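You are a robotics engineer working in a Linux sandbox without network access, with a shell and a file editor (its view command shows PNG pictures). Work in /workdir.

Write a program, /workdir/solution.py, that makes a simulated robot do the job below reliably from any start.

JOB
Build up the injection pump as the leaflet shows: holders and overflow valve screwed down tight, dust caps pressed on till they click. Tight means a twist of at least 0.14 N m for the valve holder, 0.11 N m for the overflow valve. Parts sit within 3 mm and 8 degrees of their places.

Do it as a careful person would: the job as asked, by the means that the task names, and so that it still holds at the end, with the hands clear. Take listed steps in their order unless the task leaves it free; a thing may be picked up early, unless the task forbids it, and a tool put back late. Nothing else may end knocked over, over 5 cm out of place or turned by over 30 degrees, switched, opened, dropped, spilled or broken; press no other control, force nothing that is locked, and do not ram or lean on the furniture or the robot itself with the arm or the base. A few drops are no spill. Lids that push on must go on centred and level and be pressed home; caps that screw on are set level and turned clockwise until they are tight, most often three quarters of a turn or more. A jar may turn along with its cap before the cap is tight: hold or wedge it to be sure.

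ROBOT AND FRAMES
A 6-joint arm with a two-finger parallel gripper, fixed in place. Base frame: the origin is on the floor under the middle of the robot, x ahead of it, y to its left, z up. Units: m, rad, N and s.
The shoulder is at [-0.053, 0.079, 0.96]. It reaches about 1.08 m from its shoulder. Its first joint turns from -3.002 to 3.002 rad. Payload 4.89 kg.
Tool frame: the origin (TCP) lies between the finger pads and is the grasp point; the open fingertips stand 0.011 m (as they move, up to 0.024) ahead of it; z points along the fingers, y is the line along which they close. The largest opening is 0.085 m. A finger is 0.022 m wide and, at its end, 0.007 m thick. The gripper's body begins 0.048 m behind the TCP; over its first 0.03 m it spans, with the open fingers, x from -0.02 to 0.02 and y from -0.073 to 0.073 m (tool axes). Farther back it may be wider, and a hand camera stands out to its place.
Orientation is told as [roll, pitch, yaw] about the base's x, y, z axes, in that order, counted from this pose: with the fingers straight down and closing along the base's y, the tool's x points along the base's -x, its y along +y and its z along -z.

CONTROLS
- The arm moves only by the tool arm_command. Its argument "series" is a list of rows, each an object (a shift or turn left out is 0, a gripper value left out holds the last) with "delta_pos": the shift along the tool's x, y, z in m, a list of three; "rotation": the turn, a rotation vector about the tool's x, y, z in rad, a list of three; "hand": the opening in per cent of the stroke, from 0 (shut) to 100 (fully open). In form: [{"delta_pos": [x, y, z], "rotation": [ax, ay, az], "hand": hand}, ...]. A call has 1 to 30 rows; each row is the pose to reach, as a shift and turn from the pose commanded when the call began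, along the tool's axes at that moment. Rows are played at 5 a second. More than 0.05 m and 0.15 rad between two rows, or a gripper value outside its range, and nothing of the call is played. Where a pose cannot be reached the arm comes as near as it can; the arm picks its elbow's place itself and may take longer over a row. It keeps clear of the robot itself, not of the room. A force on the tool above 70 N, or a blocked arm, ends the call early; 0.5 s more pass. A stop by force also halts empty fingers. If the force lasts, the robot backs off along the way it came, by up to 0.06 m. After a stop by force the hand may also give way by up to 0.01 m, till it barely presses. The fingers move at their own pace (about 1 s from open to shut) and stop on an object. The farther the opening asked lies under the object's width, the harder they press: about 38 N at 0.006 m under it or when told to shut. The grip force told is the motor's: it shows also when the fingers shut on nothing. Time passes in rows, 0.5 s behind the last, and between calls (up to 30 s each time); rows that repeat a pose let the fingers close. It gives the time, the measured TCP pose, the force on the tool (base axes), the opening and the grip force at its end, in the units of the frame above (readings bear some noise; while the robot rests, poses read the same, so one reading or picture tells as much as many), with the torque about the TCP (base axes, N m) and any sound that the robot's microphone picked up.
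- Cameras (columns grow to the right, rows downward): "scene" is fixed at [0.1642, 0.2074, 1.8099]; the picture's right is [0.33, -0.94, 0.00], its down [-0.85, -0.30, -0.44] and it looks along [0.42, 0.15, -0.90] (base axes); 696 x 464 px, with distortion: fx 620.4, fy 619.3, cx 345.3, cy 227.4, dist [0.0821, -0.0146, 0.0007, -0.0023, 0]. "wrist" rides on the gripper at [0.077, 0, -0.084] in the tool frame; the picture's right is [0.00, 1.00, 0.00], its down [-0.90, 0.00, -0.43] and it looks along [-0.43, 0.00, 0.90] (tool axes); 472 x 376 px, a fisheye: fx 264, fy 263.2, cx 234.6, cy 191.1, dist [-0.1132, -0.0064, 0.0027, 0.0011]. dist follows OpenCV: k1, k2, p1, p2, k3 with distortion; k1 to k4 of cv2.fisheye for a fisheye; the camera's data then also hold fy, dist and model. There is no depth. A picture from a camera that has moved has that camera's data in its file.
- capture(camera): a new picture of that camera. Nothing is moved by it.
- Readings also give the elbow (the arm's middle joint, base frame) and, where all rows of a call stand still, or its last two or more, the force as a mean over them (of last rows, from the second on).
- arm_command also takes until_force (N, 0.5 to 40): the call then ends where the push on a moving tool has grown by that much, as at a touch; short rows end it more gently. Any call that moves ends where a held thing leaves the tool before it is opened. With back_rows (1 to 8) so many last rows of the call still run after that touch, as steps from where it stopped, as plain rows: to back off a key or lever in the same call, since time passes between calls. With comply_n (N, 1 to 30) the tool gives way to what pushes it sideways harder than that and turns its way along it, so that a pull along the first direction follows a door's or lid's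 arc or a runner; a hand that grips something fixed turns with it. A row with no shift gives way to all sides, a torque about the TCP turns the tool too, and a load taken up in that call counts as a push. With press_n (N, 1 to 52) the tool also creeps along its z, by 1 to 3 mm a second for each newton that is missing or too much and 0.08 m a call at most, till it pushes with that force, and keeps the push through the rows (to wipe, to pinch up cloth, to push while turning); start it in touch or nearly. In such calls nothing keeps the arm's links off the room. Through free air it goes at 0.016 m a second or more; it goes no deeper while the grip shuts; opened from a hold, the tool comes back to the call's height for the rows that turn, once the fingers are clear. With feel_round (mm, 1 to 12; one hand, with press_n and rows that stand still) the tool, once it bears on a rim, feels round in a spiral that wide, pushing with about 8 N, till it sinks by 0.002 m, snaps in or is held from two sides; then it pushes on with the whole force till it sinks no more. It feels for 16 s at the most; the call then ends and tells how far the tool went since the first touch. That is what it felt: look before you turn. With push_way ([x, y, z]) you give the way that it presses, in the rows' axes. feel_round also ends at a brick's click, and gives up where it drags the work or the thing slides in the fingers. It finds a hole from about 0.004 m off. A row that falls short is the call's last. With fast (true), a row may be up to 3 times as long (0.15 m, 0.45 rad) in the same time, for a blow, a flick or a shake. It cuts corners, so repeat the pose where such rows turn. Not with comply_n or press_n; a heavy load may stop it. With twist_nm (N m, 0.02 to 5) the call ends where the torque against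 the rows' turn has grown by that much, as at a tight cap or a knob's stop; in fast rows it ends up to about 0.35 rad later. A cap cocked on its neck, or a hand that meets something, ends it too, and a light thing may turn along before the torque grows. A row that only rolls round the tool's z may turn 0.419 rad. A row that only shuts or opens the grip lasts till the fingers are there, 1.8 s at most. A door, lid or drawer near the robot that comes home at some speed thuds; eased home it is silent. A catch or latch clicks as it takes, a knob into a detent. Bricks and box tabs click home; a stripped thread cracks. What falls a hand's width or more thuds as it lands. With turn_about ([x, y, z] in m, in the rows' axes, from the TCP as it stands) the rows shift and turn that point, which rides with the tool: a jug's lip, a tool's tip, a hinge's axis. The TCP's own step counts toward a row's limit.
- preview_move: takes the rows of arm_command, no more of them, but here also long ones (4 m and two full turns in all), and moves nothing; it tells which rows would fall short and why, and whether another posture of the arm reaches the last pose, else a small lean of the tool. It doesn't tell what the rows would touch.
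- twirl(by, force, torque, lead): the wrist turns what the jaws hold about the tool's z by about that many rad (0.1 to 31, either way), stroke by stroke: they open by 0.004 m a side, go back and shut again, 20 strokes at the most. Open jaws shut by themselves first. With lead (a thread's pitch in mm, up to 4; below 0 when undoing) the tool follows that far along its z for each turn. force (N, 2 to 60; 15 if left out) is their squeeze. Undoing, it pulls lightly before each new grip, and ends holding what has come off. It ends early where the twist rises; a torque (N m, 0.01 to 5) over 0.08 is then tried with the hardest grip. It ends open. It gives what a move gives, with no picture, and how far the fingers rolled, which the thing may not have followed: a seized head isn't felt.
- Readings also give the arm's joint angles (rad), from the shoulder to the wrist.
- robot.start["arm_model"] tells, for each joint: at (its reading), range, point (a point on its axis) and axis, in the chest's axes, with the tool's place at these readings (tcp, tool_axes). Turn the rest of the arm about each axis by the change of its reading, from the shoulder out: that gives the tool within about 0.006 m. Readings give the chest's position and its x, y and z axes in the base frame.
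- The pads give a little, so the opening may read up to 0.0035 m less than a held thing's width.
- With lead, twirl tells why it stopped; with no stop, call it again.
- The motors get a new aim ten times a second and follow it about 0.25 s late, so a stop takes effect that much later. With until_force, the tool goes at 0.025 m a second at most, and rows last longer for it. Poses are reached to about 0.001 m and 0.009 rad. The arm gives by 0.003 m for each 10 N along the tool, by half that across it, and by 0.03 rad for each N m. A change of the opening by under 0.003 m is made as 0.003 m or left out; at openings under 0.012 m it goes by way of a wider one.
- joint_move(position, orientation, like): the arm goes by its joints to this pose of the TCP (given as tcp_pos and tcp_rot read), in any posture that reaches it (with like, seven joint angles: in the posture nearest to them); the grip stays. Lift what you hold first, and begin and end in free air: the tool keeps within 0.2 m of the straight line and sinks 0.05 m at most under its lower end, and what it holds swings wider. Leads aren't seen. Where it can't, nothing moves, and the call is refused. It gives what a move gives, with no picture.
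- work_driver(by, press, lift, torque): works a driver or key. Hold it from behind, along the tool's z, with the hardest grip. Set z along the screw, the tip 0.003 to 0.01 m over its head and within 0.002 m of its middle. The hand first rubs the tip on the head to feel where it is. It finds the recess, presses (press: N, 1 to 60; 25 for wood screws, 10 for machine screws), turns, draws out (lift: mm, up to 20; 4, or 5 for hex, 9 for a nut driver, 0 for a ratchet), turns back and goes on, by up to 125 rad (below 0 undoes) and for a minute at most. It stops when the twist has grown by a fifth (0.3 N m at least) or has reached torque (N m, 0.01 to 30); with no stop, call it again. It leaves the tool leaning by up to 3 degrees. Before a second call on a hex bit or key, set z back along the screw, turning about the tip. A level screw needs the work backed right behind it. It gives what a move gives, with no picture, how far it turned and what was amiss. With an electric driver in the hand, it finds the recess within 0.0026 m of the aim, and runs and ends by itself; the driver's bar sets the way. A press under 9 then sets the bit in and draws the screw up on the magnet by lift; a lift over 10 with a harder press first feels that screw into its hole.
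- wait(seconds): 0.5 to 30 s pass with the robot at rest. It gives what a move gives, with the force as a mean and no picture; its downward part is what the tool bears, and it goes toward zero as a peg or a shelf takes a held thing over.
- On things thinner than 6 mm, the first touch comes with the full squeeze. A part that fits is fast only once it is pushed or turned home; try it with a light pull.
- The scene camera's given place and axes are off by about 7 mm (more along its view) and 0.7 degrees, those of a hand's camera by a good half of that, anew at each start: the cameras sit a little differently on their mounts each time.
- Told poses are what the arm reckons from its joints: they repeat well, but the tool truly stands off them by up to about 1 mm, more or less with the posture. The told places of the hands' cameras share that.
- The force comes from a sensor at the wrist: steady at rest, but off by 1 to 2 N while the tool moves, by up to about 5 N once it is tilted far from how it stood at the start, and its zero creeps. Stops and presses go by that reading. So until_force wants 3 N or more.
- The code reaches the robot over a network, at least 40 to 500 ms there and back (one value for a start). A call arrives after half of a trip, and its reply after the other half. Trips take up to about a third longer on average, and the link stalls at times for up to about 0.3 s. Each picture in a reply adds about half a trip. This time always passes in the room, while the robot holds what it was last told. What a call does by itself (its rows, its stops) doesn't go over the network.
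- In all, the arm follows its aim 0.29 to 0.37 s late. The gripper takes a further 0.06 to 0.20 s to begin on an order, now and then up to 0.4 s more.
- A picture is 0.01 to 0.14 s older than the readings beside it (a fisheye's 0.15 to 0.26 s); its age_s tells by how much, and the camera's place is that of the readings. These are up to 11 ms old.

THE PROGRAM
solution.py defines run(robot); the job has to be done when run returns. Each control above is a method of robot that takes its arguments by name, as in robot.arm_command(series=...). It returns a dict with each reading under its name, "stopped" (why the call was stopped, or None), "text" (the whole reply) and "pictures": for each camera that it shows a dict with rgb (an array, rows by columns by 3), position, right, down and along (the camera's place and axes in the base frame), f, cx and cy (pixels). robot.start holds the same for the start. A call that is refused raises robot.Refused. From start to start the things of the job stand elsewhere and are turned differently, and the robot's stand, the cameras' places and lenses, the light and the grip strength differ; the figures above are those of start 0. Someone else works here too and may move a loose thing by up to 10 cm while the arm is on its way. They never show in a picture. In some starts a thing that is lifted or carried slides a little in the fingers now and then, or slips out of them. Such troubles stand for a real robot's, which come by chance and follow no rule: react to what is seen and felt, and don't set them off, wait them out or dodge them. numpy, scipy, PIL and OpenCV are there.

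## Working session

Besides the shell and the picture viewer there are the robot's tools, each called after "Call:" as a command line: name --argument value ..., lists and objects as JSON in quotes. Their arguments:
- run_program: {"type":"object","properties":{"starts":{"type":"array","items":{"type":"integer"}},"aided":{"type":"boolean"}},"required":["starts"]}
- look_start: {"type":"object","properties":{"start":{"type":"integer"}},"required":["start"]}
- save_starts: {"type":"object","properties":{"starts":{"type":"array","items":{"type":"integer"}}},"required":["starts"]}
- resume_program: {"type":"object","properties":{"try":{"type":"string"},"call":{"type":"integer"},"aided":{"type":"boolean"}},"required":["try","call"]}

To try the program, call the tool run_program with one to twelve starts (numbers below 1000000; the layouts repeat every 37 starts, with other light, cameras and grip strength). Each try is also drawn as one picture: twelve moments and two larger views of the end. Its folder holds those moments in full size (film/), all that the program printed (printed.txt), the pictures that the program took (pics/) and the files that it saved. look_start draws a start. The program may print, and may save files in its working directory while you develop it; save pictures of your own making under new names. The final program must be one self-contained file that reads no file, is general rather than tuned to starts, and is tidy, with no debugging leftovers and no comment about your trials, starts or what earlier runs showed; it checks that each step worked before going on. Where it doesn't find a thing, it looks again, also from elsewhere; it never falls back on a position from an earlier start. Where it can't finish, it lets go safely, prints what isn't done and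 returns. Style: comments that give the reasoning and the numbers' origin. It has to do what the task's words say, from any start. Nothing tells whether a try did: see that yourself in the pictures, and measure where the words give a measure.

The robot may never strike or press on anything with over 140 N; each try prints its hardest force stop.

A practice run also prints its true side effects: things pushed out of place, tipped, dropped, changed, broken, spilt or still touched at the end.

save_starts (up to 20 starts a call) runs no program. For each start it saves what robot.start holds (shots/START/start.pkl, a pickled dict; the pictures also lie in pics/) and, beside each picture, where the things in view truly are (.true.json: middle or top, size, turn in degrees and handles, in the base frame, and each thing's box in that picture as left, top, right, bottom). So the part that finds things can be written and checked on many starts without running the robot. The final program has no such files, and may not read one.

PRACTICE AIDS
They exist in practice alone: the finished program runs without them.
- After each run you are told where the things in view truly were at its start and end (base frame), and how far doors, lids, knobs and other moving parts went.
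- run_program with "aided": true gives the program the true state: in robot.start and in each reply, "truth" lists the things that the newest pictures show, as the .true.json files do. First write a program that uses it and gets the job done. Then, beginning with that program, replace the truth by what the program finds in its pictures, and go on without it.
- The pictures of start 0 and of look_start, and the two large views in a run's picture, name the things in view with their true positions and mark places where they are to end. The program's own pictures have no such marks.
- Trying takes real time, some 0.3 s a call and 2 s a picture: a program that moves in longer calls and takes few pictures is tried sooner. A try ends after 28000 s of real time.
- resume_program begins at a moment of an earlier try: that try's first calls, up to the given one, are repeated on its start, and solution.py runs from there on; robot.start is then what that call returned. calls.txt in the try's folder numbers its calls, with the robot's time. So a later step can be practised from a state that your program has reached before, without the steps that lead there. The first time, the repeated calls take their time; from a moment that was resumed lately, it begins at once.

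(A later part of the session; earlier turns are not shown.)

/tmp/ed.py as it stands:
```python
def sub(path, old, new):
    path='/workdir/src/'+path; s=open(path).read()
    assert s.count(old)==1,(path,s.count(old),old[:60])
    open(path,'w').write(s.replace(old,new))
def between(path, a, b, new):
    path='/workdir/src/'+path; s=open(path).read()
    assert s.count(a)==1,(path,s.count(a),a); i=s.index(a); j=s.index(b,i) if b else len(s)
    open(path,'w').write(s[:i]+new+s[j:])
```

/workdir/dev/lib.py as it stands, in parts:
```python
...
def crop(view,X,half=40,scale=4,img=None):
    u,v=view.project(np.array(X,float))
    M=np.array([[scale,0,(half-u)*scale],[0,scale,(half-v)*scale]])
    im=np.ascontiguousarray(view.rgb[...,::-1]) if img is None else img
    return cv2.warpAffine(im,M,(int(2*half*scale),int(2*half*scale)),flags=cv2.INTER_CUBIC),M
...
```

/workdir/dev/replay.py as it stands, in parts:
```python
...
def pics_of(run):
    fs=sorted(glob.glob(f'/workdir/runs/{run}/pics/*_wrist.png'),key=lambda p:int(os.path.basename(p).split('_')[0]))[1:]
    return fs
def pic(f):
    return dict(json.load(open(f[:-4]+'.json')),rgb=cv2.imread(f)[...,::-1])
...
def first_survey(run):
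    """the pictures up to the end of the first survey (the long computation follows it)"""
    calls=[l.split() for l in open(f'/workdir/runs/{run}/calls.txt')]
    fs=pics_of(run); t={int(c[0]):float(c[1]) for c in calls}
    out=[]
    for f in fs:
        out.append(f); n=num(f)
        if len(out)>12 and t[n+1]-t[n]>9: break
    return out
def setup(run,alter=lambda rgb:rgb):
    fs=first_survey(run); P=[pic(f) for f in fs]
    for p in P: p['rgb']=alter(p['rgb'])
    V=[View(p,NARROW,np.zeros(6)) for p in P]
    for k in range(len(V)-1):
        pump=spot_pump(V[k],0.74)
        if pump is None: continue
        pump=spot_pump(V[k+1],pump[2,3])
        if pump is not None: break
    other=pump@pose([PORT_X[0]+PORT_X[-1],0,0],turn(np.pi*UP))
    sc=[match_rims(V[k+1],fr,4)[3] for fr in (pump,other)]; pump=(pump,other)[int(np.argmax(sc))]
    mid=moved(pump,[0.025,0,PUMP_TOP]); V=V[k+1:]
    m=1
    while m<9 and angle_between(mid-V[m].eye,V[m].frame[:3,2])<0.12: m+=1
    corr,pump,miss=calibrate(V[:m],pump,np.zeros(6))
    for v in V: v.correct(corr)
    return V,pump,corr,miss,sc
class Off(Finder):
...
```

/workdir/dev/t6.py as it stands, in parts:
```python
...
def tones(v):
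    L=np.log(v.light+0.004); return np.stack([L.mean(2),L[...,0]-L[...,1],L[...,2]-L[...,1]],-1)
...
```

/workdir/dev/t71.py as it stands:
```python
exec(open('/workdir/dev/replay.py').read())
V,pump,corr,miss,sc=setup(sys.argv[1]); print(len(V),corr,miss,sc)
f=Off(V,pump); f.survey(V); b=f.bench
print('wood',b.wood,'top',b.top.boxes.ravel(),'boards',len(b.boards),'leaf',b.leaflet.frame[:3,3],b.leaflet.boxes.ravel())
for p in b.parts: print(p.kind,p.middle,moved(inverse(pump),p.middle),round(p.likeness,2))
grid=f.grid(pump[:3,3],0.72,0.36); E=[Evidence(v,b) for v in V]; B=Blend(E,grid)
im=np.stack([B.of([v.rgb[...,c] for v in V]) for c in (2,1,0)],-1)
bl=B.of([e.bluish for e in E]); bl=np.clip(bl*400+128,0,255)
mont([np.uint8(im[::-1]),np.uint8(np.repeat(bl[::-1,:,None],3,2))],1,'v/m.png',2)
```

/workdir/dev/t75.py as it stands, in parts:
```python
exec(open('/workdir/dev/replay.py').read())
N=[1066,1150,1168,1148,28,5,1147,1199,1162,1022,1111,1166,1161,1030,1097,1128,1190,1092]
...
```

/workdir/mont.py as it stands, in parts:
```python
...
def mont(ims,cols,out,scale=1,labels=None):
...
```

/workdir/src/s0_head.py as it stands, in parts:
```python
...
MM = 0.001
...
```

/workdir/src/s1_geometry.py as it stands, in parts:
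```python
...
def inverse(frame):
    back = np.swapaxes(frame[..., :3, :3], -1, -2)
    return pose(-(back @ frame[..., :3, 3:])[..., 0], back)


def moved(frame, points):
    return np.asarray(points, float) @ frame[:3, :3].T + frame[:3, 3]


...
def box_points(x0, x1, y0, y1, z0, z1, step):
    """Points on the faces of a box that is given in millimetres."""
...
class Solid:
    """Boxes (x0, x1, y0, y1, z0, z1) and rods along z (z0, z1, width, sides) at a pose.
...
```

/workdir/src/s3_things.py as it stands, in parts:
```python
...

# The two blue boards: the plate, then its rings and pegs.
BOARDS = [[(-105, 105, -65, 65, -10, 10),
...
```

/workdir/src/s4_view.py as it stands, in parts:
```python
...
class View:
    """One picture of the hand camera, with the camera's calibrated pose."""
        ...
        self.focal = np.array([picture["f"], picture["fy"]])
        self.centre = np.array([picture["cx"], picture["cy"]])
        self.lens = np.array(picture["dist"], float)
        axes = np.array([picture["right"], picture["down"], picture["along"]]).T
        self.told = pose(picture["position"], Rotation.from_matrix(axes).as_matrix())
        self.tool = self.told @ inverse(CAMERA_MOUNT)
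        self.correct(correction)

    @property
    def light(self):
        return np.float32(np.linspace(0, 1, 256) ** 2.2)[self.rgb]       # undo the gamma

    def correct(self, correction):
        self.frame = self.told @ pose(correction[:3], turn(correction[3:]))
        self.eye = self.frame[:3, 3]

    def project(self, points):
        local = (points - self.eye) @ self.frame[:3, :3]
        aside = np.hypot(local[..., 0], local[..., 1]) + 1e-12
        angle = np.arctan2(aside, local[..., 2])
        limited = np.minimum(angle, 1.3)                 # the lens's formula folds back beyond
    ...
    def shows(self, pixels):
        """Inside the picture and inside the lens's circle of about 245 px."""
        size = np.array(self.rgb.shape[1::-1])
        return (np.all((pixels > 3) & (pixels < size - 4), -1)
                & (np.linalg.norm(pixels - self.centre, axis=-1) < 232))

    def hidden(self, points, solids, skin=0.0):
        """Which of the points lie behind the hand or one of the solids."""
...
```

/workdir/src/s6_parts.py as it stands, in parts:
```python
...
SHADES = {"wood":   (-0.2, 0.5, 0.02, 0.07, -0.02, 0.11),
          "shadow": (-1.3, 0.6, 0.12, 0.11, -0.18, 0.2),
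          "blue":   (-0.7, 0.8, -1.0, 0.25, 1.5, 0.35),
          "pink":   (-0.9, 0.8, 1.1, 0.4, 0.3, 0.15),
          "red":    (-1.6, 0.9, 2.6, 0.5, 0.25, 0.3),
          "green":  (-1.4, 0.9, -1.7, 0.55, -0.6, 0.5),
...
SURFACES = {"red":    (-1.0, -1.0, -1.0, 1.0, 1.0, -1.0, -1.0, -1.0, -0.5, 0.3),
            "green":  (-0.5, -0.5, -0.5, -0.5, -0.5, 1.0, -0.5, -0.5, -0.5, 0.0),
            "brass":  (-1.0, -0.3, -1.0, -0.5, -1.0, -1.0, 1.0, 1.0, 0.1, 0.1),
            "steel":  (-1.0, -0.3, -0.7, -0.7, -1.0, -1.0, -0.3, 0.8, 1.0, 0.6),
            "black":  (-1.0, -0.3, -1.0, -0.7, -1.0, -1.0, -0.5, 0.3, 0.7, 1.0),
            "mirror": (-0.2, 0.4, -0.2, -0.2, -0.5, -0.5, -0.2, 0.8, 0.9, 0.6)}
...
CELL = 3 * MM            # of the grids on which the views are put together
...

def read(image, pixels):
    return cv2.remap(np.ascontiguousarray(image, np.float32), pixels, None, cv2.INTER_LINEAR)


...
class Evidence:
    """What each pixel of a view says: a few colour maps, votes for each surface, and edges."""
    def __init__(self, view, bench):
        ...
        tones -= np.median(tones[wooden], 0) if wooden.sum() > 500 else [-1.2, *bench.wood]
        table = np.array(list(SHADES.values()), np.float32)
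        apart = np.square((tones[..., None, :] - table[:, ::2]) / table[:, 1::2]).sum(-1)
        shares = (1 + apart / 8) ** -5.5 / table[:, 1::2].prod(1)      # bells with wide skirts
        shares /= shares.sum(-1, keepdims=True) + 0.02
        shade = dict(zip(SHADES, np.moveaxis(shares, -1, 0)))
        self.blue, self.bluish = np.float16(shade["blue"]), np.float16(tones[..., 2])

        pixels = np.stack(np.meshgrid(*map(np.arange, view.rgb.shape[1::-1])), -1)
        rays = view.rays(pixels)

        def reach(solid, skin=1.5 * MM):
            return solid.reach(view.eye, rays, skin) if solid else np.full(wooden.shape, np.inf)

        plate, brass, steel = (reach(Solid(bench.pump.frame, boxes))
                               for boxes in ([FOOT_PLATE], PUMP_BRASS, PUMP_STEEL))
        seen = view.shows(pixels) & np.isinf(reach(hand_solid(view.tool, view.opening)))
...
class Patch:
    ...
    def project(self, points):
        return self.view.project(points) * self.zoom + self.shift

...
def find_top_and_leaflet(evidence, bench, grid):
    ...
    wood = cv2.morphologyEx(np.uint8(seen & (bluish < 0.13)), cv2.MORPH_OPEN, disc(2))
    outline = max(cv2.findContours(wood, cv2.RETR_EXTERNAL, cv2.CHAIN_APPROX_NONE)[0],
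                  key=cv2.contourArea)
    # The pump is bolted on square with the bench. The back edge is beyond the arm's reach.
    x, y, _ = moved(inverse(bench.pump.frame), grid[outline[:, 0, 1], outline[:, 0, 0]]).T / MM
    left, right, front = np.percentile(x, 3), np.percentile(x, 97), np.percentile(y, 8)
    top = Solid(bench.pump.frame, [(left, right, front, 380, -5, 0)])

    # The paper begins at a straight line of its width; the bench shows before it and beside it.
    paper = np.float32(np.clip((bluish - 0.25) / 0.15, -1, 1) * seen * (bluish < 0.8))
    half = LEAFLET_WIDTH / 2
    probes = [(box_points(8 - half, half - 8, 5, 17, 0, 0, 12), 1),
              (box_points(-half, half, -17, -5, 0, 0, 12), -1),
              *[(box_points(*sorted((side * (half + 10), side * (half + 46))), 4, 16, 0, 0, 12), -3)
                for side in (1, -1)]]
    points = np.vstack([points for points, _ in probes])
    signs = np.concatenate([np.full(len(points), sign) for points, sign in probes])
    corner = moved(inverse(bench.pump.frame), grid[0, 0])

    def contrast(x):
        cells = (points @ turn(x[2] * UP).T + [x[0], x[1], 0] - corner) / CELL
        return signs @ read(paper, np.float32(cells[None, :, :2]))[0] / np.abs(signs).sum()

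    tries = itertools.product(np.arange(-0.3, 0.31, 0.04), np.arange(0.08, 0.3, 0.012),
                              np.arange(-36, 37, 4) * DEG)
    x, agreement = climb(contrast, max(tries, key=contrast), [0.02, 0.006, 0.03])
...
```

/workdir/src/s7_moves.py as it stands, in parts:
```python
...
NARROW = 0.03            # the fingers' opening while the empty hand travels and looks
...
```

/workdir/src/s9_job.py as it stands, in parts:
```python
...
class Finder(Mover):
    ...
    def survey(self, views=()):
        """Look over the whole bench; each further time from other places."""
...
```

View /workdir/v/m.png

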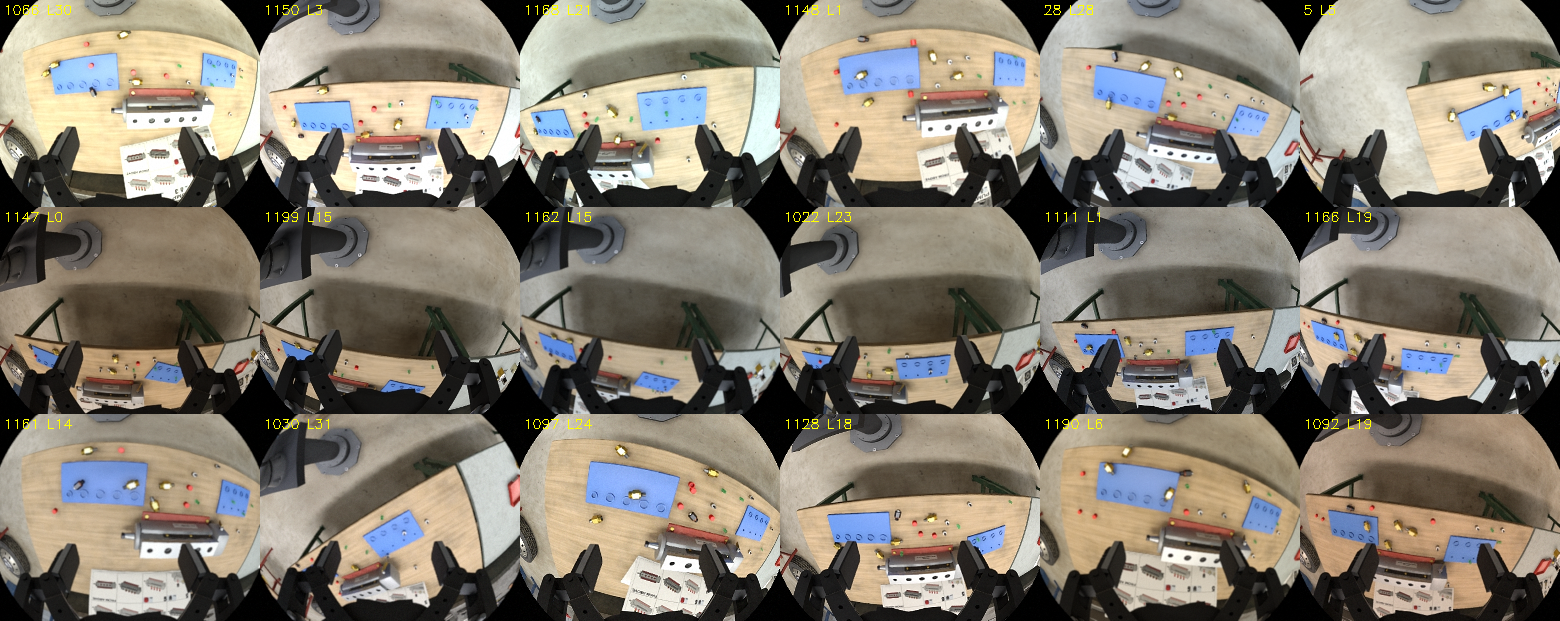

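```bash
cd /workdir && cp -r src src_bak6 && cat dev/ed.py && cat build.py && grep -n "tones_of\|bluish" src/*.py && grep -n "def inspect" -A16 src/s9_job.py && grep -n "def choose(" -A34 src/s9_job.py
```

```text
def sub(path, old, new):
    path='/workdir/src/'+path; s=open(path).read()
    assert s.count(old)==1,(path,s.count(old),old[:60])
    open(path,'w').write(s.replace(old,new))
def between(path, a, b, new):
    path='/workdir/src/'+path; s=open(path).read()
    assert s.count(a)==1,(path,s.count(a),a); i=s.index(a); j=s.index(b,i) if b else len(s)
    open(path,'w').write(s[:i]+new+s[j:])
import glob,sys,re
def source(extra=()):
    return '\n\n'.join(open(f).read().rstrip('\n')+'\n' for f in sorted(glob.glob('/workdir/src/s*.py'))+list(extra))
if __name__=='__main__':
    s=source(sys.argv[1:])
    if not sys.argv[1:]:
        s=''.join(l for l in s.splitlines(True) if not re.match(r'\s*(LOG|INHAND)\(',l) and not l.rstrip().endswith('# dev'))
    open('/workdir/solution.py','w').write(s)
src/s6_parts.py:32:def tones_of(view):
src/s6_parts.py:44:        found.append(tones_of(view)[v, u, 1:])
src/s6_parts.py:61:        tones = tones_of(view)
src/s6_parts.py:69:        self.blue, self.bluish = np.float16(shade["blue"]), np.float16(tones[..., 2])
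src/s6_parts.py:393:    bluish = cv2.medianBlur(np.float32(blend.of([one.bluish for one in evidence])), 3)
src/s6_parts.py:394:    wood = cv2.morphologyEx(np.uint8(seen & (bluish < 0.13)), cv2.MORPH_OPEN, disc(2))
src/s6_parts.py:403:    paper = np.float32(np.clip((bluish - 0.25) / 0.15, -1, 1) * seen * (bluish < 0.8))
113:    def inspect(self, part):
114-        """Measure a part in close-ups, and its neighbours with it."""
115-        views = self.look_twice(part.middle, CLOSE)
116-        self.refresh(views, self.grid(part.middle, 0.05, 0.05))
117-        found = min(self.loose_parts(part.kind), default=None,
118-                    key=lambda other: np.linalg.norm(other.middle - part.middle))
119-        if found is None or np.linalg.norm(found.middle - part.middle) > 0.025:
120-            self.look_round(part.middle)
121-            raise Trouble(f"the {NAMES[part.kind]} is no longer where it was")
122-        if found.kind == "cap" and self.is_open_at_top(found, views):
123-            self.bench.parts.remove(found)
124-            found = turned_over(found)
125-            self.bench.parts.append(found)
126-        return found
127-
128-    def is_open_at_top(self, cap, views):
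129-        """The open end of a cap is dark inside."""
151:    def choose(self, kind):
152-        """The handiest loose part of a kind; upright and near ones first, stubborn ones last."""
153-        def effort(part):
154-            tries = sum(np.linalg.norm(tool[:3, 3] - part.middle) < 0.035 for tool in self.failures)
155-            return (0.7 * tries + (part.axis[2] < 0.999)
156-                    + np.linalg.norm(part.middle - self.arm.tool[:3, 3]))
157-
158-        for _ in range(3):
159-            if not self.loose_parts(kind):
160-                self.survey()
161-        if not self.loose_parts(kind):
162-            raise GiveUp(f"no {NAMES[kind]} is to be found")
163-        return min(self.loose_parts(kind), key=effort)
164-
165-    def fetch(self, kind, lean, rounds):
166-        """Take a part; tells whether it is now held ready for mounting, or was only set out."""
167-        part = self.inspect(self.choose(kind))
168-        grip = choose_grip(self.bench, part, self.failures, lean, rounds) or self.make_room(part)
169-        if grip is None:
170-            return False
171-        LOG('grip', grip.part.kind, '%.1f' % grip.cost, grip.mounts or grip.up, grip.tool[:3, 2], '%.1f %.1f' % (grip.width / MM, grip.opening / MM), grip.way_out)
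172-        self.failures.append(grip.tool)
173-        self.travel(shifted(grip.tool, 0.05 * grip.way_out), grip.opening)
174-        if has_moved(grip.part, Evidence(self.shoot(), self.bench)):
175-            raise Trouble(f"the {NAMES[grip.part.kind]} has moved")
176-        self.take(grip)
177-        self.failures.pop()
178-        if grip.mounts and grip.part is part:
179-            return True
180-        self.put_down()
181-        return False
182-
183-    def make_room(self, part):
184-        """For a part that allows no grip: give a grip on a neighbour that can be taken away.
185-        Failing that, drag the part or a neighbour clear, and give None."""
```

```bash
cd /workdir && export OMP_NUM_THREADS=1 OPENBLAS_NUM_THREADS=1 && python3 - <<'EOF'
exec(open('dev/ed.py').read())
between('s6_parts.py','def tones_of(view):','def read(image',
'''def tones_of(view, colour=(0, 0)):
    """The log brightness and colour of each pixel. A channel at the sensor's limit may truly be
    brighter, so it is raised to what a surface of the given colour would have there."""
    light, hue = np.log(view.light + 0.004), np.float32([colour[0], 0, colour[1]])
    light = np.where(view.clipped, (light - hue).max(-1, keepdims=True) + hue, light)
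    red, green, blue = np.moveaxis(light, -1, 0)
    return np.stack([(red + green + blue) / 3, red - green, blue - green], -1)


def wood_colour(views, pump):
    """The colour of the bench in front of the pump, most of which is bare."""
    strip = moved(pump.frame, box_points(-150, 150, -170, -80, 0, 0, 6))
    found = []
    for view in views:
        pixels = view.project(strip)
        u, v = pixels[view.shows(pixels) & ~view.hidden(strip, [pump])].astype(int).T
        found.append(tones_of(view)[v, u, 1:][~view.clipped[v, u].any(1)])
    colours = np.vstack(found)
    return np.median(colours[colours[:, 0] > colours[:, 1]], 0)          # leave out the boards


''')
between('s6_parts.py','        tones = tones_of(view)\n        wooden','        pixels = np.stack(np.meshgrid(*map',
'''        tones, white = tones_of(view, bench.wood), view.clipped.all(-1)
        wooden = (np.abs(tones[..., 1:] - bench.wood).max(-1) < 0.12) & ~white
        wood = np.median(tones[wooden], 0) if wooden.sum() > 500 else [-1.2, *bench.wood]
        table = np.array(list(SHADES.values()), np.float32)
        apart = np.stack([np.square((tones_of(view, mean[1:]) - mean) / spread).sum(-1)
                          for mean, spread in zip(table[:, ::2] + wood, table[:, 1::2])], -1)
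        shares = (1 + apart / 8) ** -5.5 / table[:, 1::2].prod(1)      # bells with wide skirts
        shares /= shares.sum(-1, keepdims=True) + 0.02
        shade = dict(zip(SHADES, np.moveaxis(shares, -1, 0)))
        self.blue = np.float16(shade["blue"])
        self.bluish = np.float16(tones[..., 2] * ~white - wood[2])

''')
sub('s4_view.py','''    def correct(self, correction):''','''    @property
    def clipped(self):
        return self.rgb > 250                                            # 255, less the grain

    def correct(self, correction):''')
between('s6_parts.py','    wood = cv2.morphologyEx(np.uint8(seen & (bluish','    # The paper begins',
'''    # The pump is bolted on square with the bench, so the edges run along the grid: they are where
    # less than a third of a row or column is wood. The back edge is beyond the arm's reach.
    along, across = (np.cumsum(np.sum(seen * ((bluish < 0.13) - 1 / 3), axis)) for axis in (0, 1))
    corner = moved(inverse(bench.pump.frame), grid[0, 0])
    left, right, front = (corner[[0, 0, 1]] + CELL * (
        np.array([along.argmin(), along.argmax(), across.argmin()]) + 0.5)) / MM
    top = Solid(bench.pump.frame, [(left, right, front, 380, -5, 0)])

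''')
sub('s6_parts.py','''probes])
    corner = moved(inverse(bench.pump.frame), grid[0, 0])
''','''probes])
''')
EOF
python3 dev/t71.py 023_start127
```

```text
33 [ 0.0019  0.005   0.0052  0.003  -0.0019  0.0001] 0.21654941593925447 [np.float32(0.6418113), np.float32(0.719105)]
wood [ 0.3152 -0.621 ] top [-0.5895  0.6135 -0.2685  0.38   -0.005   0.    ] boards 2 leaf [ 0.7625 -0.598   0.7395] [-0.23   0.23  -0.002  0.15   0.     0.297]
holder [ 0.5877 -0.4232  0.7538] [ 0.0207 -0.0767  0.0143] 0.8
holder [ 0.519  -0.4844  0.7515] [ 0.0968 -0.1284  0.012 ] 0.45
holder [ 0.4869 -0.4171  0.7515] [ 0.0394 -0.1759  0.012 ] 0.52
cap [ 0.5683 -0.2981  0.748 ] [-0.0958 -0.1261  0.0085] 1.14
cap [ 0.3679 -0.7857  0.748 ] [ 0.426  -0.2012  0.0085] 1.12
cap [ 0.4319 -0.4635  0.748 ] [ 0.0979 -0.2179  0.0085] 1.11
cap [ 0.6558 -0.6842  0.748 ] [0.2571 0.0531 0.0085] 1.0
spring [ 0.4668 -0.2193  0.75  ] [-0.1474 -0.2437  0.0105] 1.16
spring [0.6269 0.0819 0.75  ] [-0.4787 -0.1622  0.0105] 1.15
spring [ 0.4751 -0.3551  0.75  ] [-0.0178 -0.2025  0.0105] 1.16
spring [ 0.5719 -0.1854  0.7598] [-0.2061 -0.1501  0.0204] 1.0
overflow [ 0.3499 -0.6588  0.7492] [ 0.3073 -0.2497  0.0098] 0.61
valve [0.6602 0.065  0.7545] [-0.4704 -0.1258  0.015 ] 0.82
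valve [ 0.7136 -0.0821  0.7545] [-0.3409 -0.038   0.015 ] 0.88
valve [ 0.5287 -0.2881  0.7545] [-0.0959 -0.167   0.015 ] 0.58
```

View /workdir/v/m.png

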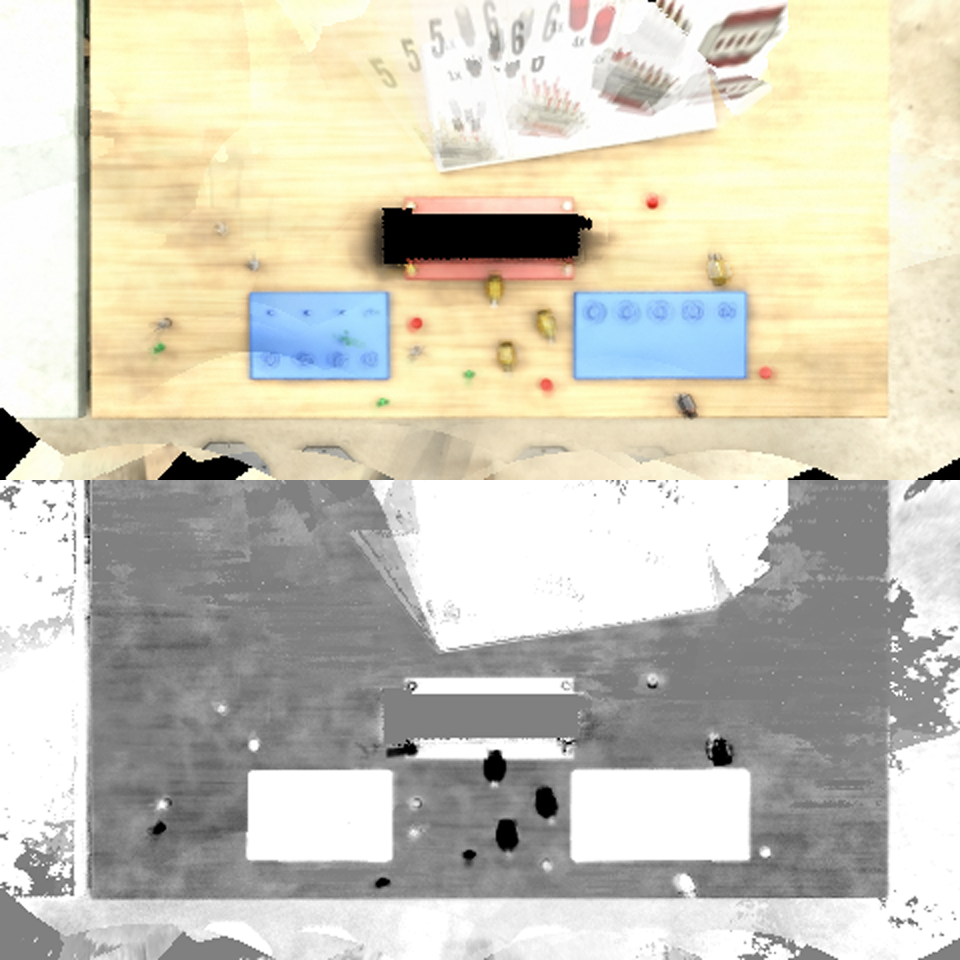

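```bash
cd /workdir && export OMP_NUM_THREADS=1 OPENBLAS_NUM_THREADS=1 && cat > dev/t76.py <<'EOF'
exec(open('/workdir/dev/replay.py').read())
run='023_start127'
V,pump,corr,miss,sc=setup(run)
f=Off(V,pump); b=f.bench; b.wood=wood_colour(V,b.pump)
A=[View(pic(x),NARROW,corr) for x in pics_of(run)[:220]]
ims=[]
for X,mark in (([0.535,-0.755,0.752],'brass'),([0.519,-0.484,0.752],'brass'),([0.774,-0.051,0.755],'steel'),([0.528,-0.288,0.755],'steel')):
    X=np.array(X)
    def best(W,n): return sorted([v for v in W if v.shows(v.project(X)) and not v.hidden(X[None],[])[0]],key=lambda v:np.linalg.norm(v.eye-X))[:n]
    for v in best(V[:19],2)+best(A,2):
        e=Evidence(v,b); h=int(10/np.linalg.norm(v.eye-X)); s=96/h
        ims.append(crop(v,X,h,s)[0])
        vo=np.uint8(np.clip(np.float32(e.votes[...,list(SURFACES).index(mark)])*127+128,0,255))
        ims.append(crop(v,X,h,s,np.repeat(vo[...,None],3,2))[0])
mont(ims,8,'v/m.png')
EOF
python3 dev/t76.py
```

```text
(no output)
```

View /workdir/v/m.png

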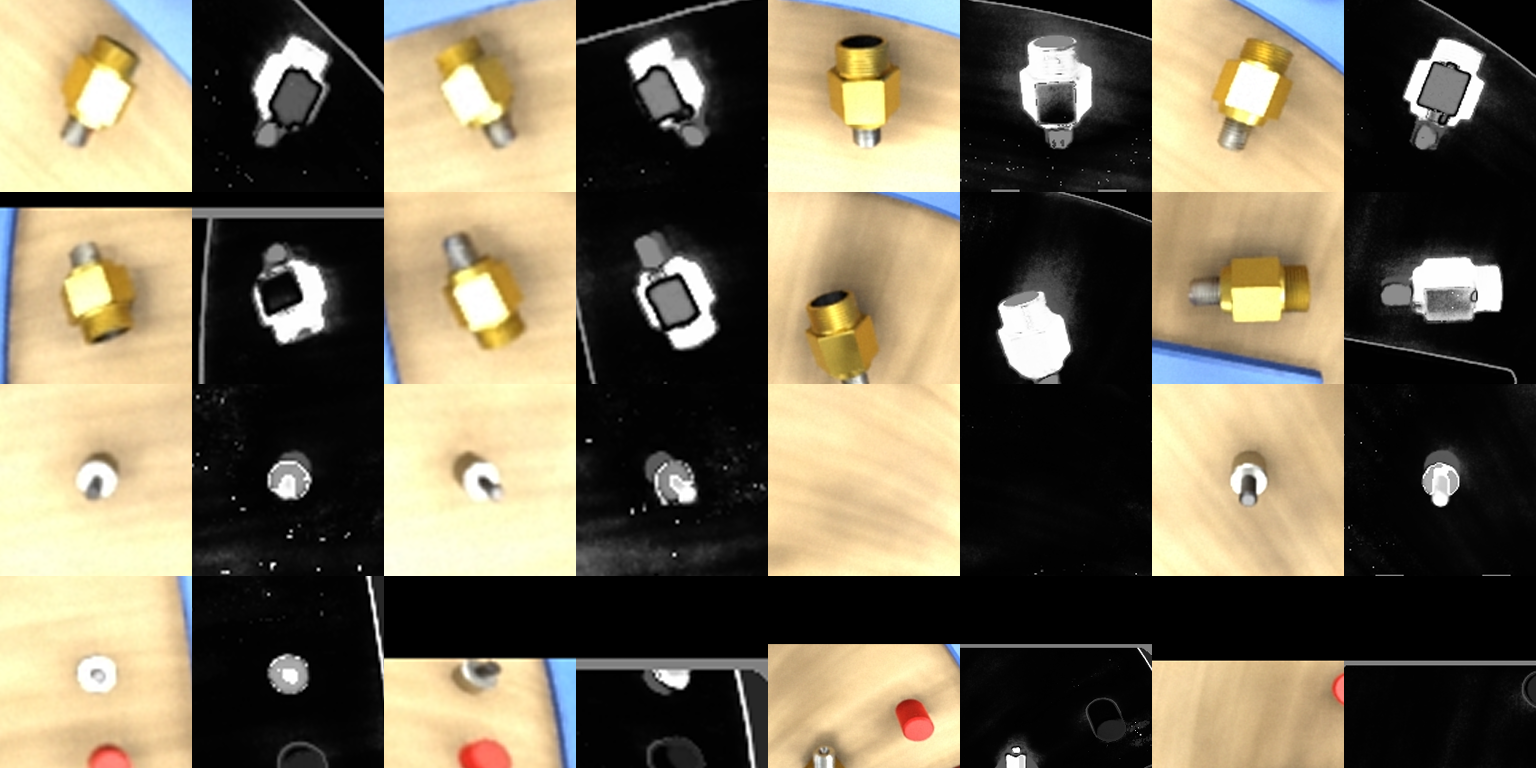

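```bash
cd /workdir && export OMP_NUM_THREADS=1 OPENBLAS_NUM_THREADS=1 && python3 - <<'EOF'
exec(open('dev/ed.py').read())
between('s6_parts.py','def tones_of(view, colour','def wood_colour',
'''def tones_of(view, colour=(0, 0)):
    """The log brightness and colour of each pixel. Where one or two channels are at the sensor's
    limit, they are raised to what a surface of the given colour would have there."""
    light, hue = np.log(view.light + 0.004), np.float32([colour[0], 0, colour[1]])
    light = np.where(view.clipped & ~view.clipped.all(-1, keepdims=True),
                     (light - hue).max(-1, keepdims=True) + hue, light)
    red, green, blue = np.moveaxis(light, -1, 0)
    return np.stack([(red + green + blue) / 3, red - green, blue - green], -1)


''')
between('s6_parts.py','        tones, white = tones_of(view, bench.wood)','        pixels = np.stack(np.meshgrid(*map',
'''        as_wood = tones_of(view, bench.wood)
        wooden = np.abs(as_wood[..., 1:] - bench.wood).max(-1) < 0.12
        wood = np.median(as_wood[wooden], 0) if wooden.sum() > 500 else [-1.2, *bench.wood]
        tones = tones_of(view) - wood
        table = np.array(list(SHADES.values()), np.float32)
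        means, spreads = table[:, ::2], table[:, 1::2]
        apart = np.square((tones[..., None, :] - means) / spreads).sum(-1)
        apart[..., 0] = np.square((as_wood - wood - means[0]) / spreads[0]).sum(-1)
        shares = (1 + apart / 8) ** -5.5 / spreads.prod(1)             # bells with wide skirts
        shares /= shares.sum(-1, keepdims=True) + 0.02
        # Overexposed wood looks like a glint on a part, so it speaks neither for nor against one.
        shares[view.clipped[..., 1], 0] = 0
        shade = dict(zip(SHADES, np.moveaxis(shares, -1, 0)))
        self.blue, self.bluish = np.float16(shade["blue"]), np.float16(tones[..., 2])

''')
EOF
python3 dev/t71.py 023_start127 | cut -c1-120
cat > dev/t77.py <<'EOF'
# survey under artificial overexposure
exec(open('/workdir/dev/replay.py').read())
for run in sys.argv[1:]:
    blue=np.median([cv2.imread(f)[20:200,80:400,0] for f in pics_of(run)[10:60:2]])
    for want in (blue,160,183,200):
        t=time.time()
        try: V,pump,corr,miss,sc=setup(run,lambda rgb:np.uint8(np.clip(rgb*(want/blue)+0.5,0,255)))
        except Exception as e: print(run,want,'no pump',repr(e)); continue
        f=Off(V,pump); f.survey(V[:19]); b=f.bench
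        if want==blue: ref=b; rc=corr
        match=lambda p,P:any(q.kind==p.kind and np.linalg.norm(q.middle-p.middle)<0.004 for q in P)
        print(run,int(want),'miss %.2f'%miss,np.round(sc,2),'dpump',((b.pump.frame-ref.pump.frame)[:3,3]/MM).round(1),'top',(b.top.boxes.ravel()[:3]/MM).round(),'boards',len(b.boards),'leaf',(moved(inverse(ref.leaflet.frame),b.leaflet.frame[:3,3])[:2]/MM).round(),len(b.parts),
              'lost',[p.kind for p in ref.parts if not match(p,b.parts)],'extra',[f'{p.kind} {p.likeness:.2f}' for p in b.parts if not match(p,ref.parts)],'min %.2f'%min(p.likeness for p in b.parts),'%.0fs'%(time.time()-t),flush=True)
EOF
(timeout 560 python3 dev/t77.py 022_start109 022_start112 022_start113 > v/a.txt 2>&1 & timeout 560 python3 dev/t77.py 022_start118 022_start122 023_start129 > v/b.txt 2>&1; wait); cat v/a.txt v/b.txt | cut -c1-330
```

```text
33 [ 0.0019  0.005   0.0052  0.003  -0.0019  0.0001] 0.21654941593925447 [np.float32(0.6418113), np.float32(0.719105)]
wood [ 0.3152 -0.621 ] top [-0.5895  0.6105 -0.2685  0.38   -0.005   0.    ] boards 2 leaf [ 0.7588 -0.5971  0.7395] [-0
holder [ 0.5877 -0.4231  0.7535] [ 0.0206 -0.0767  0.0141] 0.82
holder [ 0.519  -0.4844  0.7515] [ 0.0968 -0.1284  0.012 ] 0.54
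holder [ 0.5343 -0.755   0.7515] [ 0.3555 -0.0474  0.012 ] 0.45
holder [ 0.4869 -0.4172  0.7515] [ 0.0395 -0.1759  0.012 ] 0.59
cap [ 0.5683 -0.2981  0.748 ] [-0.0958 -0.1261  0.0085] 1.11
cap [ 0.3679 -0.7859  0.748 ] [ 0.4261 -0.2012  0.0085] 1.09
cap [ 0.4319 -0.4635  0.748 ] [ 0.0979 -0.2179  0.0085] 1.09
cap [ 0.6558 -0.6842  0.748 ] [0.2571 0.0531 0.0085] 0.92
spring [0.6269 0.0819 0.75  ] [-0.4787 -0.1622  0.0105] 1.15
spring [ 0.4667 -0.2191  0.75  ] [-0.1476 -0.2439  0.0105] 1.16
spring [ 0.4751 -0.3551  0.75  ] [-0.0178 -0.2025  0.0105] 1.15
spring [ 0.5718 -0.1855  0.7592] [-0.2059 -0.1502  0.0198] 1.01
overflow [ 0.3499 -0.6588  0.7492] [ 0.3073 -0.2497  0.0098] 0.62
valve [0.6602 0.065  0.7545] [-0.4704 -0.1258  0.015 ] 0.85
valve [ 0.5288 -0.2881  0.7545] [-0.0959 -0.1668  0.015 ] 0.8
valve [ 0.7136 -0.0821  0.7545] [-0.3409 -0.038   0.015 ] 0.98
valve [ 0.6973 -0.5179  0.7571] [0.0857 0.0527 0.0176] 0.47
022_start109 108.0 no pump KeyError(623)
022_start109 160 no pump KeyError(623)
022_start109 183 no pump KeyError(623)
022_start109 200 no pump KeyError(623)
022_start112 119 miss 0.19 [1.   0.88] dpump [0. 0. 0.] top [-590.  610. -272.] boards 2 leaf [0. 0.] 17 lost [] extra [] min 0.42 21s
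022_start112 160 miss 0.21 [0.99 0.85] dpump [-0. -0.  0.] top [-592.  610. -269.] boards 2 leaf [-1. -2.] 16 lost ['holder'] extra [] min 0.46 26s
Traceback (most recent call last):
  File "/workdir/dev/t77.py", line 13, in <module>
    'lost',[p.kind for p in ref.parts if not match(p,b.parts)],'extra',[f'{p.kind} {p.likeness:.2f}' for p in b.parts if not match(p,ref.parts)],'min %.2f'%min(p.likeness for p in b.parts),'%.0fs'%(time.time()-t),flush=True)
                                                                                                                                                            ~~~^^^^^^^^^^^^^^^^^^^^^^^^^^^^^
ValueError: min() iterable argument is empty
022_start118 99.0 no pump KeyError(625)
022_start118 160 no pump KeyError(625)
022_start118 183 no pump KeyError(625)
022_start118 200 no pump KeyError(625)
022_start122 136 miss 0.21 [1.   0.85] dpump [0. 0. 0.] top [-593.  613. -272.] boards 2 leaf [0. 0.] 17 lost [] extra [] min 0.46 17s
022_start122 160 miss 0.24 [0.95 0.8 ] dpump [ 0.   0.  -0.1] top [-592.  614. -271.] boards 2 leaf [ 3. -1.] 17 lost [] extra [] min 0.38 17s
Traceback (most recent call last):
  File "/workdir/dev/t77.py", line 13, in <module>
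    'lost',[p.kind for p in ref.parts if not match(p,b.parts)],'extra',[f'{p.kind} {p.likeness:.2f}' for p in b.parts if not match(p,ref.parts)],'min %.2f'%min(p.likeness for p in b.parts),'%.0fs'%(time.time()-t),flush=True)
                                                                                                                                                            ~~~^^^^^^^^^^^^^^^^^^^^^^^^^^^^^
ValueError: min() iterable argument is empty
```

```bash
cd /workdir && export OMP_NUM_THREADS=1 OPENBLAS_NUM_THREADS=1 && python3 - <<'EOF'
s=open('dev/replay.py').read()
a=s.index("    calls=[l.split()"); b=s.index("def setup")
s=s[:a]+"    return pics_of(run)[:26]\n"+s[b:]
s=s.replace("    return V,pump,corr,miss,sc","    return V[:m+10],pump,corr,miss,sc")
open('dev/replay.py','w').write(s)
s=open('dev/t71.py').read()
s=s.replace("V,pump,corr,miss,sc=setup(sys.argv[1]);","run=sys.argv[1]; blue=np.median([cv2.imread(f)[20:200,80:400,0] for f in pics_of(run)[10:60:2]]); want=float(sys.argv[2]) if sys.argv[2:] else blue\nV,pump,corr,miss,sc=setup(run,lambda rgb:np.uint8(np.clip(rgb*(want/blue)+0.5,0,255)));")
open('dev/t71.py','w').write(s)
EOF
sed -i 's/min(p.likeness for p in b.parts)/min([9]+[p.likeness for p in b.parts])/' dev/t77.py
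python3 dev/t71.py 022_start112 183 | cut -c1-150 | head -8
```

```text
19 [ 0.0033  0.0002  0.0021  0.0048  0.0039 -0.0018] 0.2104945244411604 [np.float32(0.94142836), np.float32(0.8035358)]
wood [ 0.2818 -0.5428] top [ 0.7185 -0.3525  0.3345  0.38   -0.005   0.    ] boards 2 leaf [0.8333 0.4032 0.7395] [-0.23   0.23  -0.002  0.15   0.    
```

View /workdir/v/m.png

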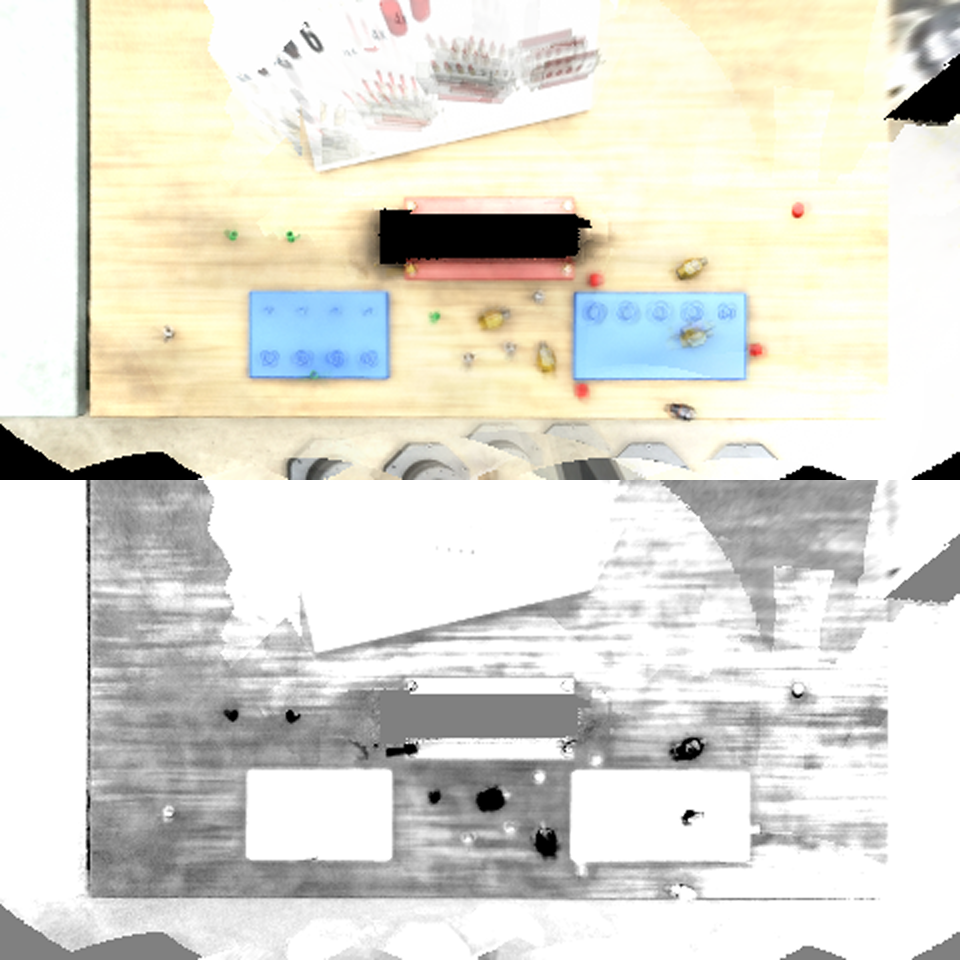

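```bash
cd /workdir && export OMP_NUM_THREADS=1 OPENBLAS_NUM_THREADS=1 && python3 - <<'EOF'
exec(open('dev/ed.py').read())
sub('s6_parts.py','''        self.blue, self.bluish = np.float16(shade["blue"]), np.float16(tones[..., 2])
''','''        self.blue, self.bluish = np.float16(shade["blue"]), np.float16(as_wood[..., 2] - wood[2])
''')
between('s6_parts.py','    # The pump is bolted on square','    # The paper begins',
'''    # The pump is bolted on square with the bench, so the edges run along the grid. The back edge
    # is beyond the arm's reach.
    wood, span = seen * np.where(bluish < 0.13, 1, -1), round(BENCH_LENGTH / CELL)
    column = np.convolve(wood.sum(0), np.ones(span), "valid").argmax()
    row = np.cumsum(wood[:len(wood) // 3, column:column + span].sum(1)).argmin()
    corner = moved(inverse(bench.pump.frame), grid[0, 0])
    left, front = (corner[:2] + CELL * np.array([column - 0.5, row + 0.5])) / MM
    top = Solid(bench.pump.frame, [(left, left + BENCH_LENGTH / MM, front, 380, -5, 0)])

''')
sub('s3_things.py','''# The two blue boards''','''BENCH_LENGTH = 1.2

# The two blue boards''')
EOF
(timeout 570 python3 dev/t77.py 022_start109 022_start112 022_start113 023_start127 > v/a.txt 2>&1 & timeout 570 python3 dev/t77.py 022_start118 022_start122 023_start129 023_start144 > v/b.txt 2>&1; wait); cat v/a.txt v/b.txt | cut -c1-300
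```

```text
022_start109 108 miss 0.19 [1.   0.89] dpump [0. 0. 0.] top [-592.  608. -271.] boards 2 leaf [0. 0.] 17 lost [] extra [] min 0.49 15s
022_start109 160 miss 0.25 [0.99 0.8 ] dpump [ 0.   0.  -0.1] top [-590.  610. -272.] boards 2 leaf [-6.  0.] 17 lost [] extra [] min 0.35 20s
022_start109 183 miss 0.24 [0.92 0.73] dpump [ 0.   0.  -0.1] top [-589.  611. -268.] boards 2 leaf [-4. -1.] 16 lost ['holder', 'holder'] extra ['valve 0.57'] min 0.39 44s
022_start109 200 miss 0.24 [0.78 0.68] dpump [-0.   0.  -0.2] top [-592.  608. -269.] boards 2 leaf [10. -1.] 31 lost ['holder', 'holder', 'overflow', 'valve', 'valve', 'valve', 'valve'] extra ['overflow 0.63', 'overflow 0.61', 'overflow 0.63', 'overflow 0.58', 'overflow 0.64', 'overflow 0.58', 'ove
022_start112 119 miss 0.19 [1.   0.88] dpump [0. 0. 0.] top [-590.  610. -272.] boards 2 leaf [0. 0.] 17 lost [] extra [] min 0.42 24s
022_start112 160 miss 0.21 [0.99 0.85] dpump [-0. -0.  0.] top [-589.  611. -269.] boards 2 leaf [-0. -0.] 16 lost ['holder'] extra [] min 0.46 31s
022_start112 183 miss 0.21 [0.94 0.8 ] dpump [ 0. -0. -0.] top [-589.  611. -269.] boards 2 leaf [-0. -2.] 19 lost ['holder'] extra ['overflow 0.63', 'valve 0.60', 'valve 0.59'] min 0.42 44s
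022_start112 200 miss 0.22 [0.87 0.75] dpump [ 0.  -0.  -0.1] top [-593.  607. -269.] boards 2 leaf [-31.  -1.] 24 lost ['holder', 'overflow', 'valve', 'valve', 'valve', 'valve'] extra ['overflow 0.62', 'overflow 0.56', 'overflow 0.60', 'overflow 0.57', 'overflow 0.64', 'overflow 0.61', 'overflow 0.
022_start113 106 miss 0.18 [0.89 1.  ] dpump [0. 0. 0.] top [-590.  610. -271.] boards 2 leaf [0. 0.] 17 lost [] extra [] min 0.56 23s
022_start113 160 miss 0.23 [0.72 0.82] dpump [0. 0. 0.] top [-589.  611. -269.] boards 2 leaf [ 6. -0.] 17 lost [] extra [] min 0.54 29s
022_start113 183 miss 0.21 [0.56 0.66] dpump [ 0.   0.  -0.1] top [-589.  611. -268.] boards 2 leaf [-3. -2.] 18 lost [] extra ['valve 0.71'] min 0.54 40s
022_start113 200 miss 0.22 [0.48 0.57] dpump [ 0.   0.  -0.1] top [-592.  608. -271.] boards 2 leaf [-193.    1.] 51 lost ['overflow', 'valve', 'valve', 'valve', 'valve'] extra ['overflow 0.65', 'overflow 0.64', 'overflow 0.62', 'overflow 0.66', 'overflow 0.66', 'overflow 0.64', 'overflow 0.64', 'ov
023_start127 183 miss 0.22 [0.64 0.72] dpump [0. 0. 0.] top [-590.  610. -269.] boards 2 leaf [0. 0.] 17 lost [] extra [] min 0.45 37s
023_start127 160 miss 0.22 [0.64 0.72] dpump [-0. -0.  0.] top [-593.  607. -268.] boards 2 leaf [-0. -3.] 33 lost ['overflow', 'valve', 'valve', 'valve', 'valve'] extra ['overflow 0.65', 'overflow 0.64', 'overflow 0.61', 'overflow 0.60', 'overflow 0.64', 'overflow 0.64', 'overflow 0.63', 'overflow 
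023_start127 183 miss 0.22 [0.64 0.72] dpump [0. 0. 0.] top [-590.  610. -269.] boards 2 leaf [0. 0.] 17 lost [] extra [] min 0.45 39s
022_start118 99 miss 0.08 [0.87 1.  ] dpump [0. 0. 0.] top [-593.  607. -269.] boards 2 leaf [0. 0.] 17 lost [] extra [] min 0.45 36s
022_start118 160 miss 0.10 [0.7 0.8] dpump [ 0.2 -0.1  0. ] top [-593.  607. -272.] boards 2 leaf [8. 0.] 16 lost ['holder', 'overflow', 'overflow', 'valve', 'valve', 'valve', 'valve'] extra ['overflow 0.66', 'valve 0.74', 'valve 0.56', 'valve 0.57', 'valve 0.57', 'valve 0.59'] min 0.35 45s
022_start118 183 miss 0.24 [0.64 0.59] dpump [ 2.7 -3.4 -9.4] top [-590.  610. -269.] boards 2 leaf [-119.    7.] 17 lost ['holder', 'holder', 'cap', 'cap', 'cap', 'cap', 'spring', 'spring', 'spring', 'spring', 'overflow', 'overflow', 'valve', 'valve', 'valve', 'valve', 'valve'] extra ['holder 0.48'
022_start118 200 miss 0.24 [0.54 0.56] dpump [ 2.8 -3.4 -9.4] top [-589.  611. -328.] boards 2 leaf [192.  36.] 12 lost ['holder', 'holder', 'cap', 'cap', 'cap', 'cap', 'spring', 'spring', 'spring', 'spring', 'overflow', 'overflow', 'valve', 'valve', 'valve', 'valve', 'valve'] extra ['holder 0.47', 
022_start122 136 miss 0.21 [1.   0.85] dpump [0. 0. 0.] top [-590.  610. -272.] boards 2 leaf [0. 0.] 17 lost [] extra [] min 0.46 19s
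022_start122 160 miss 0.24 [0.95 0.8 ] dpump [ 0.   0.  -0.1] top [-589.  611. -271.] boards 2 leaf [1. 1.] 17 lost [] extra [] min 0.38 19s
022_start122 183 miss 0.24 [0.87 0.72] dpump [ 0.   0.  -0.1] top [-590.  610. -271.] boards 2 leaf [ 3. -2.] 18 lost [] extra ['valve 0.65'] min 0.38 47s
022_start122 200 miss 0.24 [0.8  0.68] dpump [ 0.   0.  -0.1] top [-593.  607. -272.] boards 2 leaf [14. -2.] 19 lost ['valve'] extra ['overflow 0.61', 'overflow 0.63', 'valve 0.54'] min 0.38 47s
023_start129 96 miss 0.16 [1.   0.84] dpump [0. 0. 0.] top [-590.  610. -268.] boards 2 leaf [-0.  0.] 17 lost [] extra [] min 0.40 21s
023_start129 160 miss 0.22 [0.88 0.7 ] dpump [0. 0. 0.] top [-590.  610. -269.] boards 2 leaf [8. 1.] 17 lost ['valve'] extra ['valve 0.45'] min 0.37 38s
023_start129 183 miss 0.21 [0.78 0.59] dpump [ 0.   0.  -0.1] top [-589.  611. -268.] boards 2 leaf [49. -1.] 20 lost ['valve'] extra ['overflow 0.59', 'overflow 0.61', 'overflow 0.60', 'valve 0.48'] min 0.36 42s
023_start129 200 miss 0.20 [0.54 0.71] dpump [ 0.1 -0.  -0.2] top [-589.  611. -268.] boards 2 leaf [106.   1.] 47 lost ['overflow', 'valve', 'valve', 'valve', 'valve'] extra ['overflow 0.61', 'overflow 0.63', 'overflow 0.62', 'overflow 0.63', 'overflow 0.63', 'overflow 0.63', 'overflow 0.62', 'over
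023_start144 112 miss 0.18 [1.   0.89] dpump [0. 0. 0.] top [-593.  607. -272.] boards 2 leaf [0. 0.] 17 lost [] extra [] min 0.62 18s
023_start144 160 miss 0.21 [0.93 0.82] dpump [-0.   0.  -0.1] top [-593.  607. -269.] boards 2 leaf [-0. -1.] 17 lost [] extra [] min 0.49 27s
023_start144 183 miss 0.20 [0.83 0.74] dpump [-0.   0.  -0.2] top [-592.  608. -269.] boards 2 leaf [18. -5.] 29 lost ['valve', 'valve', 'valve', 'valve'] extra ['overflow 0.58', 'overflow 0.60', 'overflow 0.61', 'overflow 0.63', 'overflow 0.59', 'overflow 0.57', 'overflow 0.56', 'overflow 0.58', 'o
```

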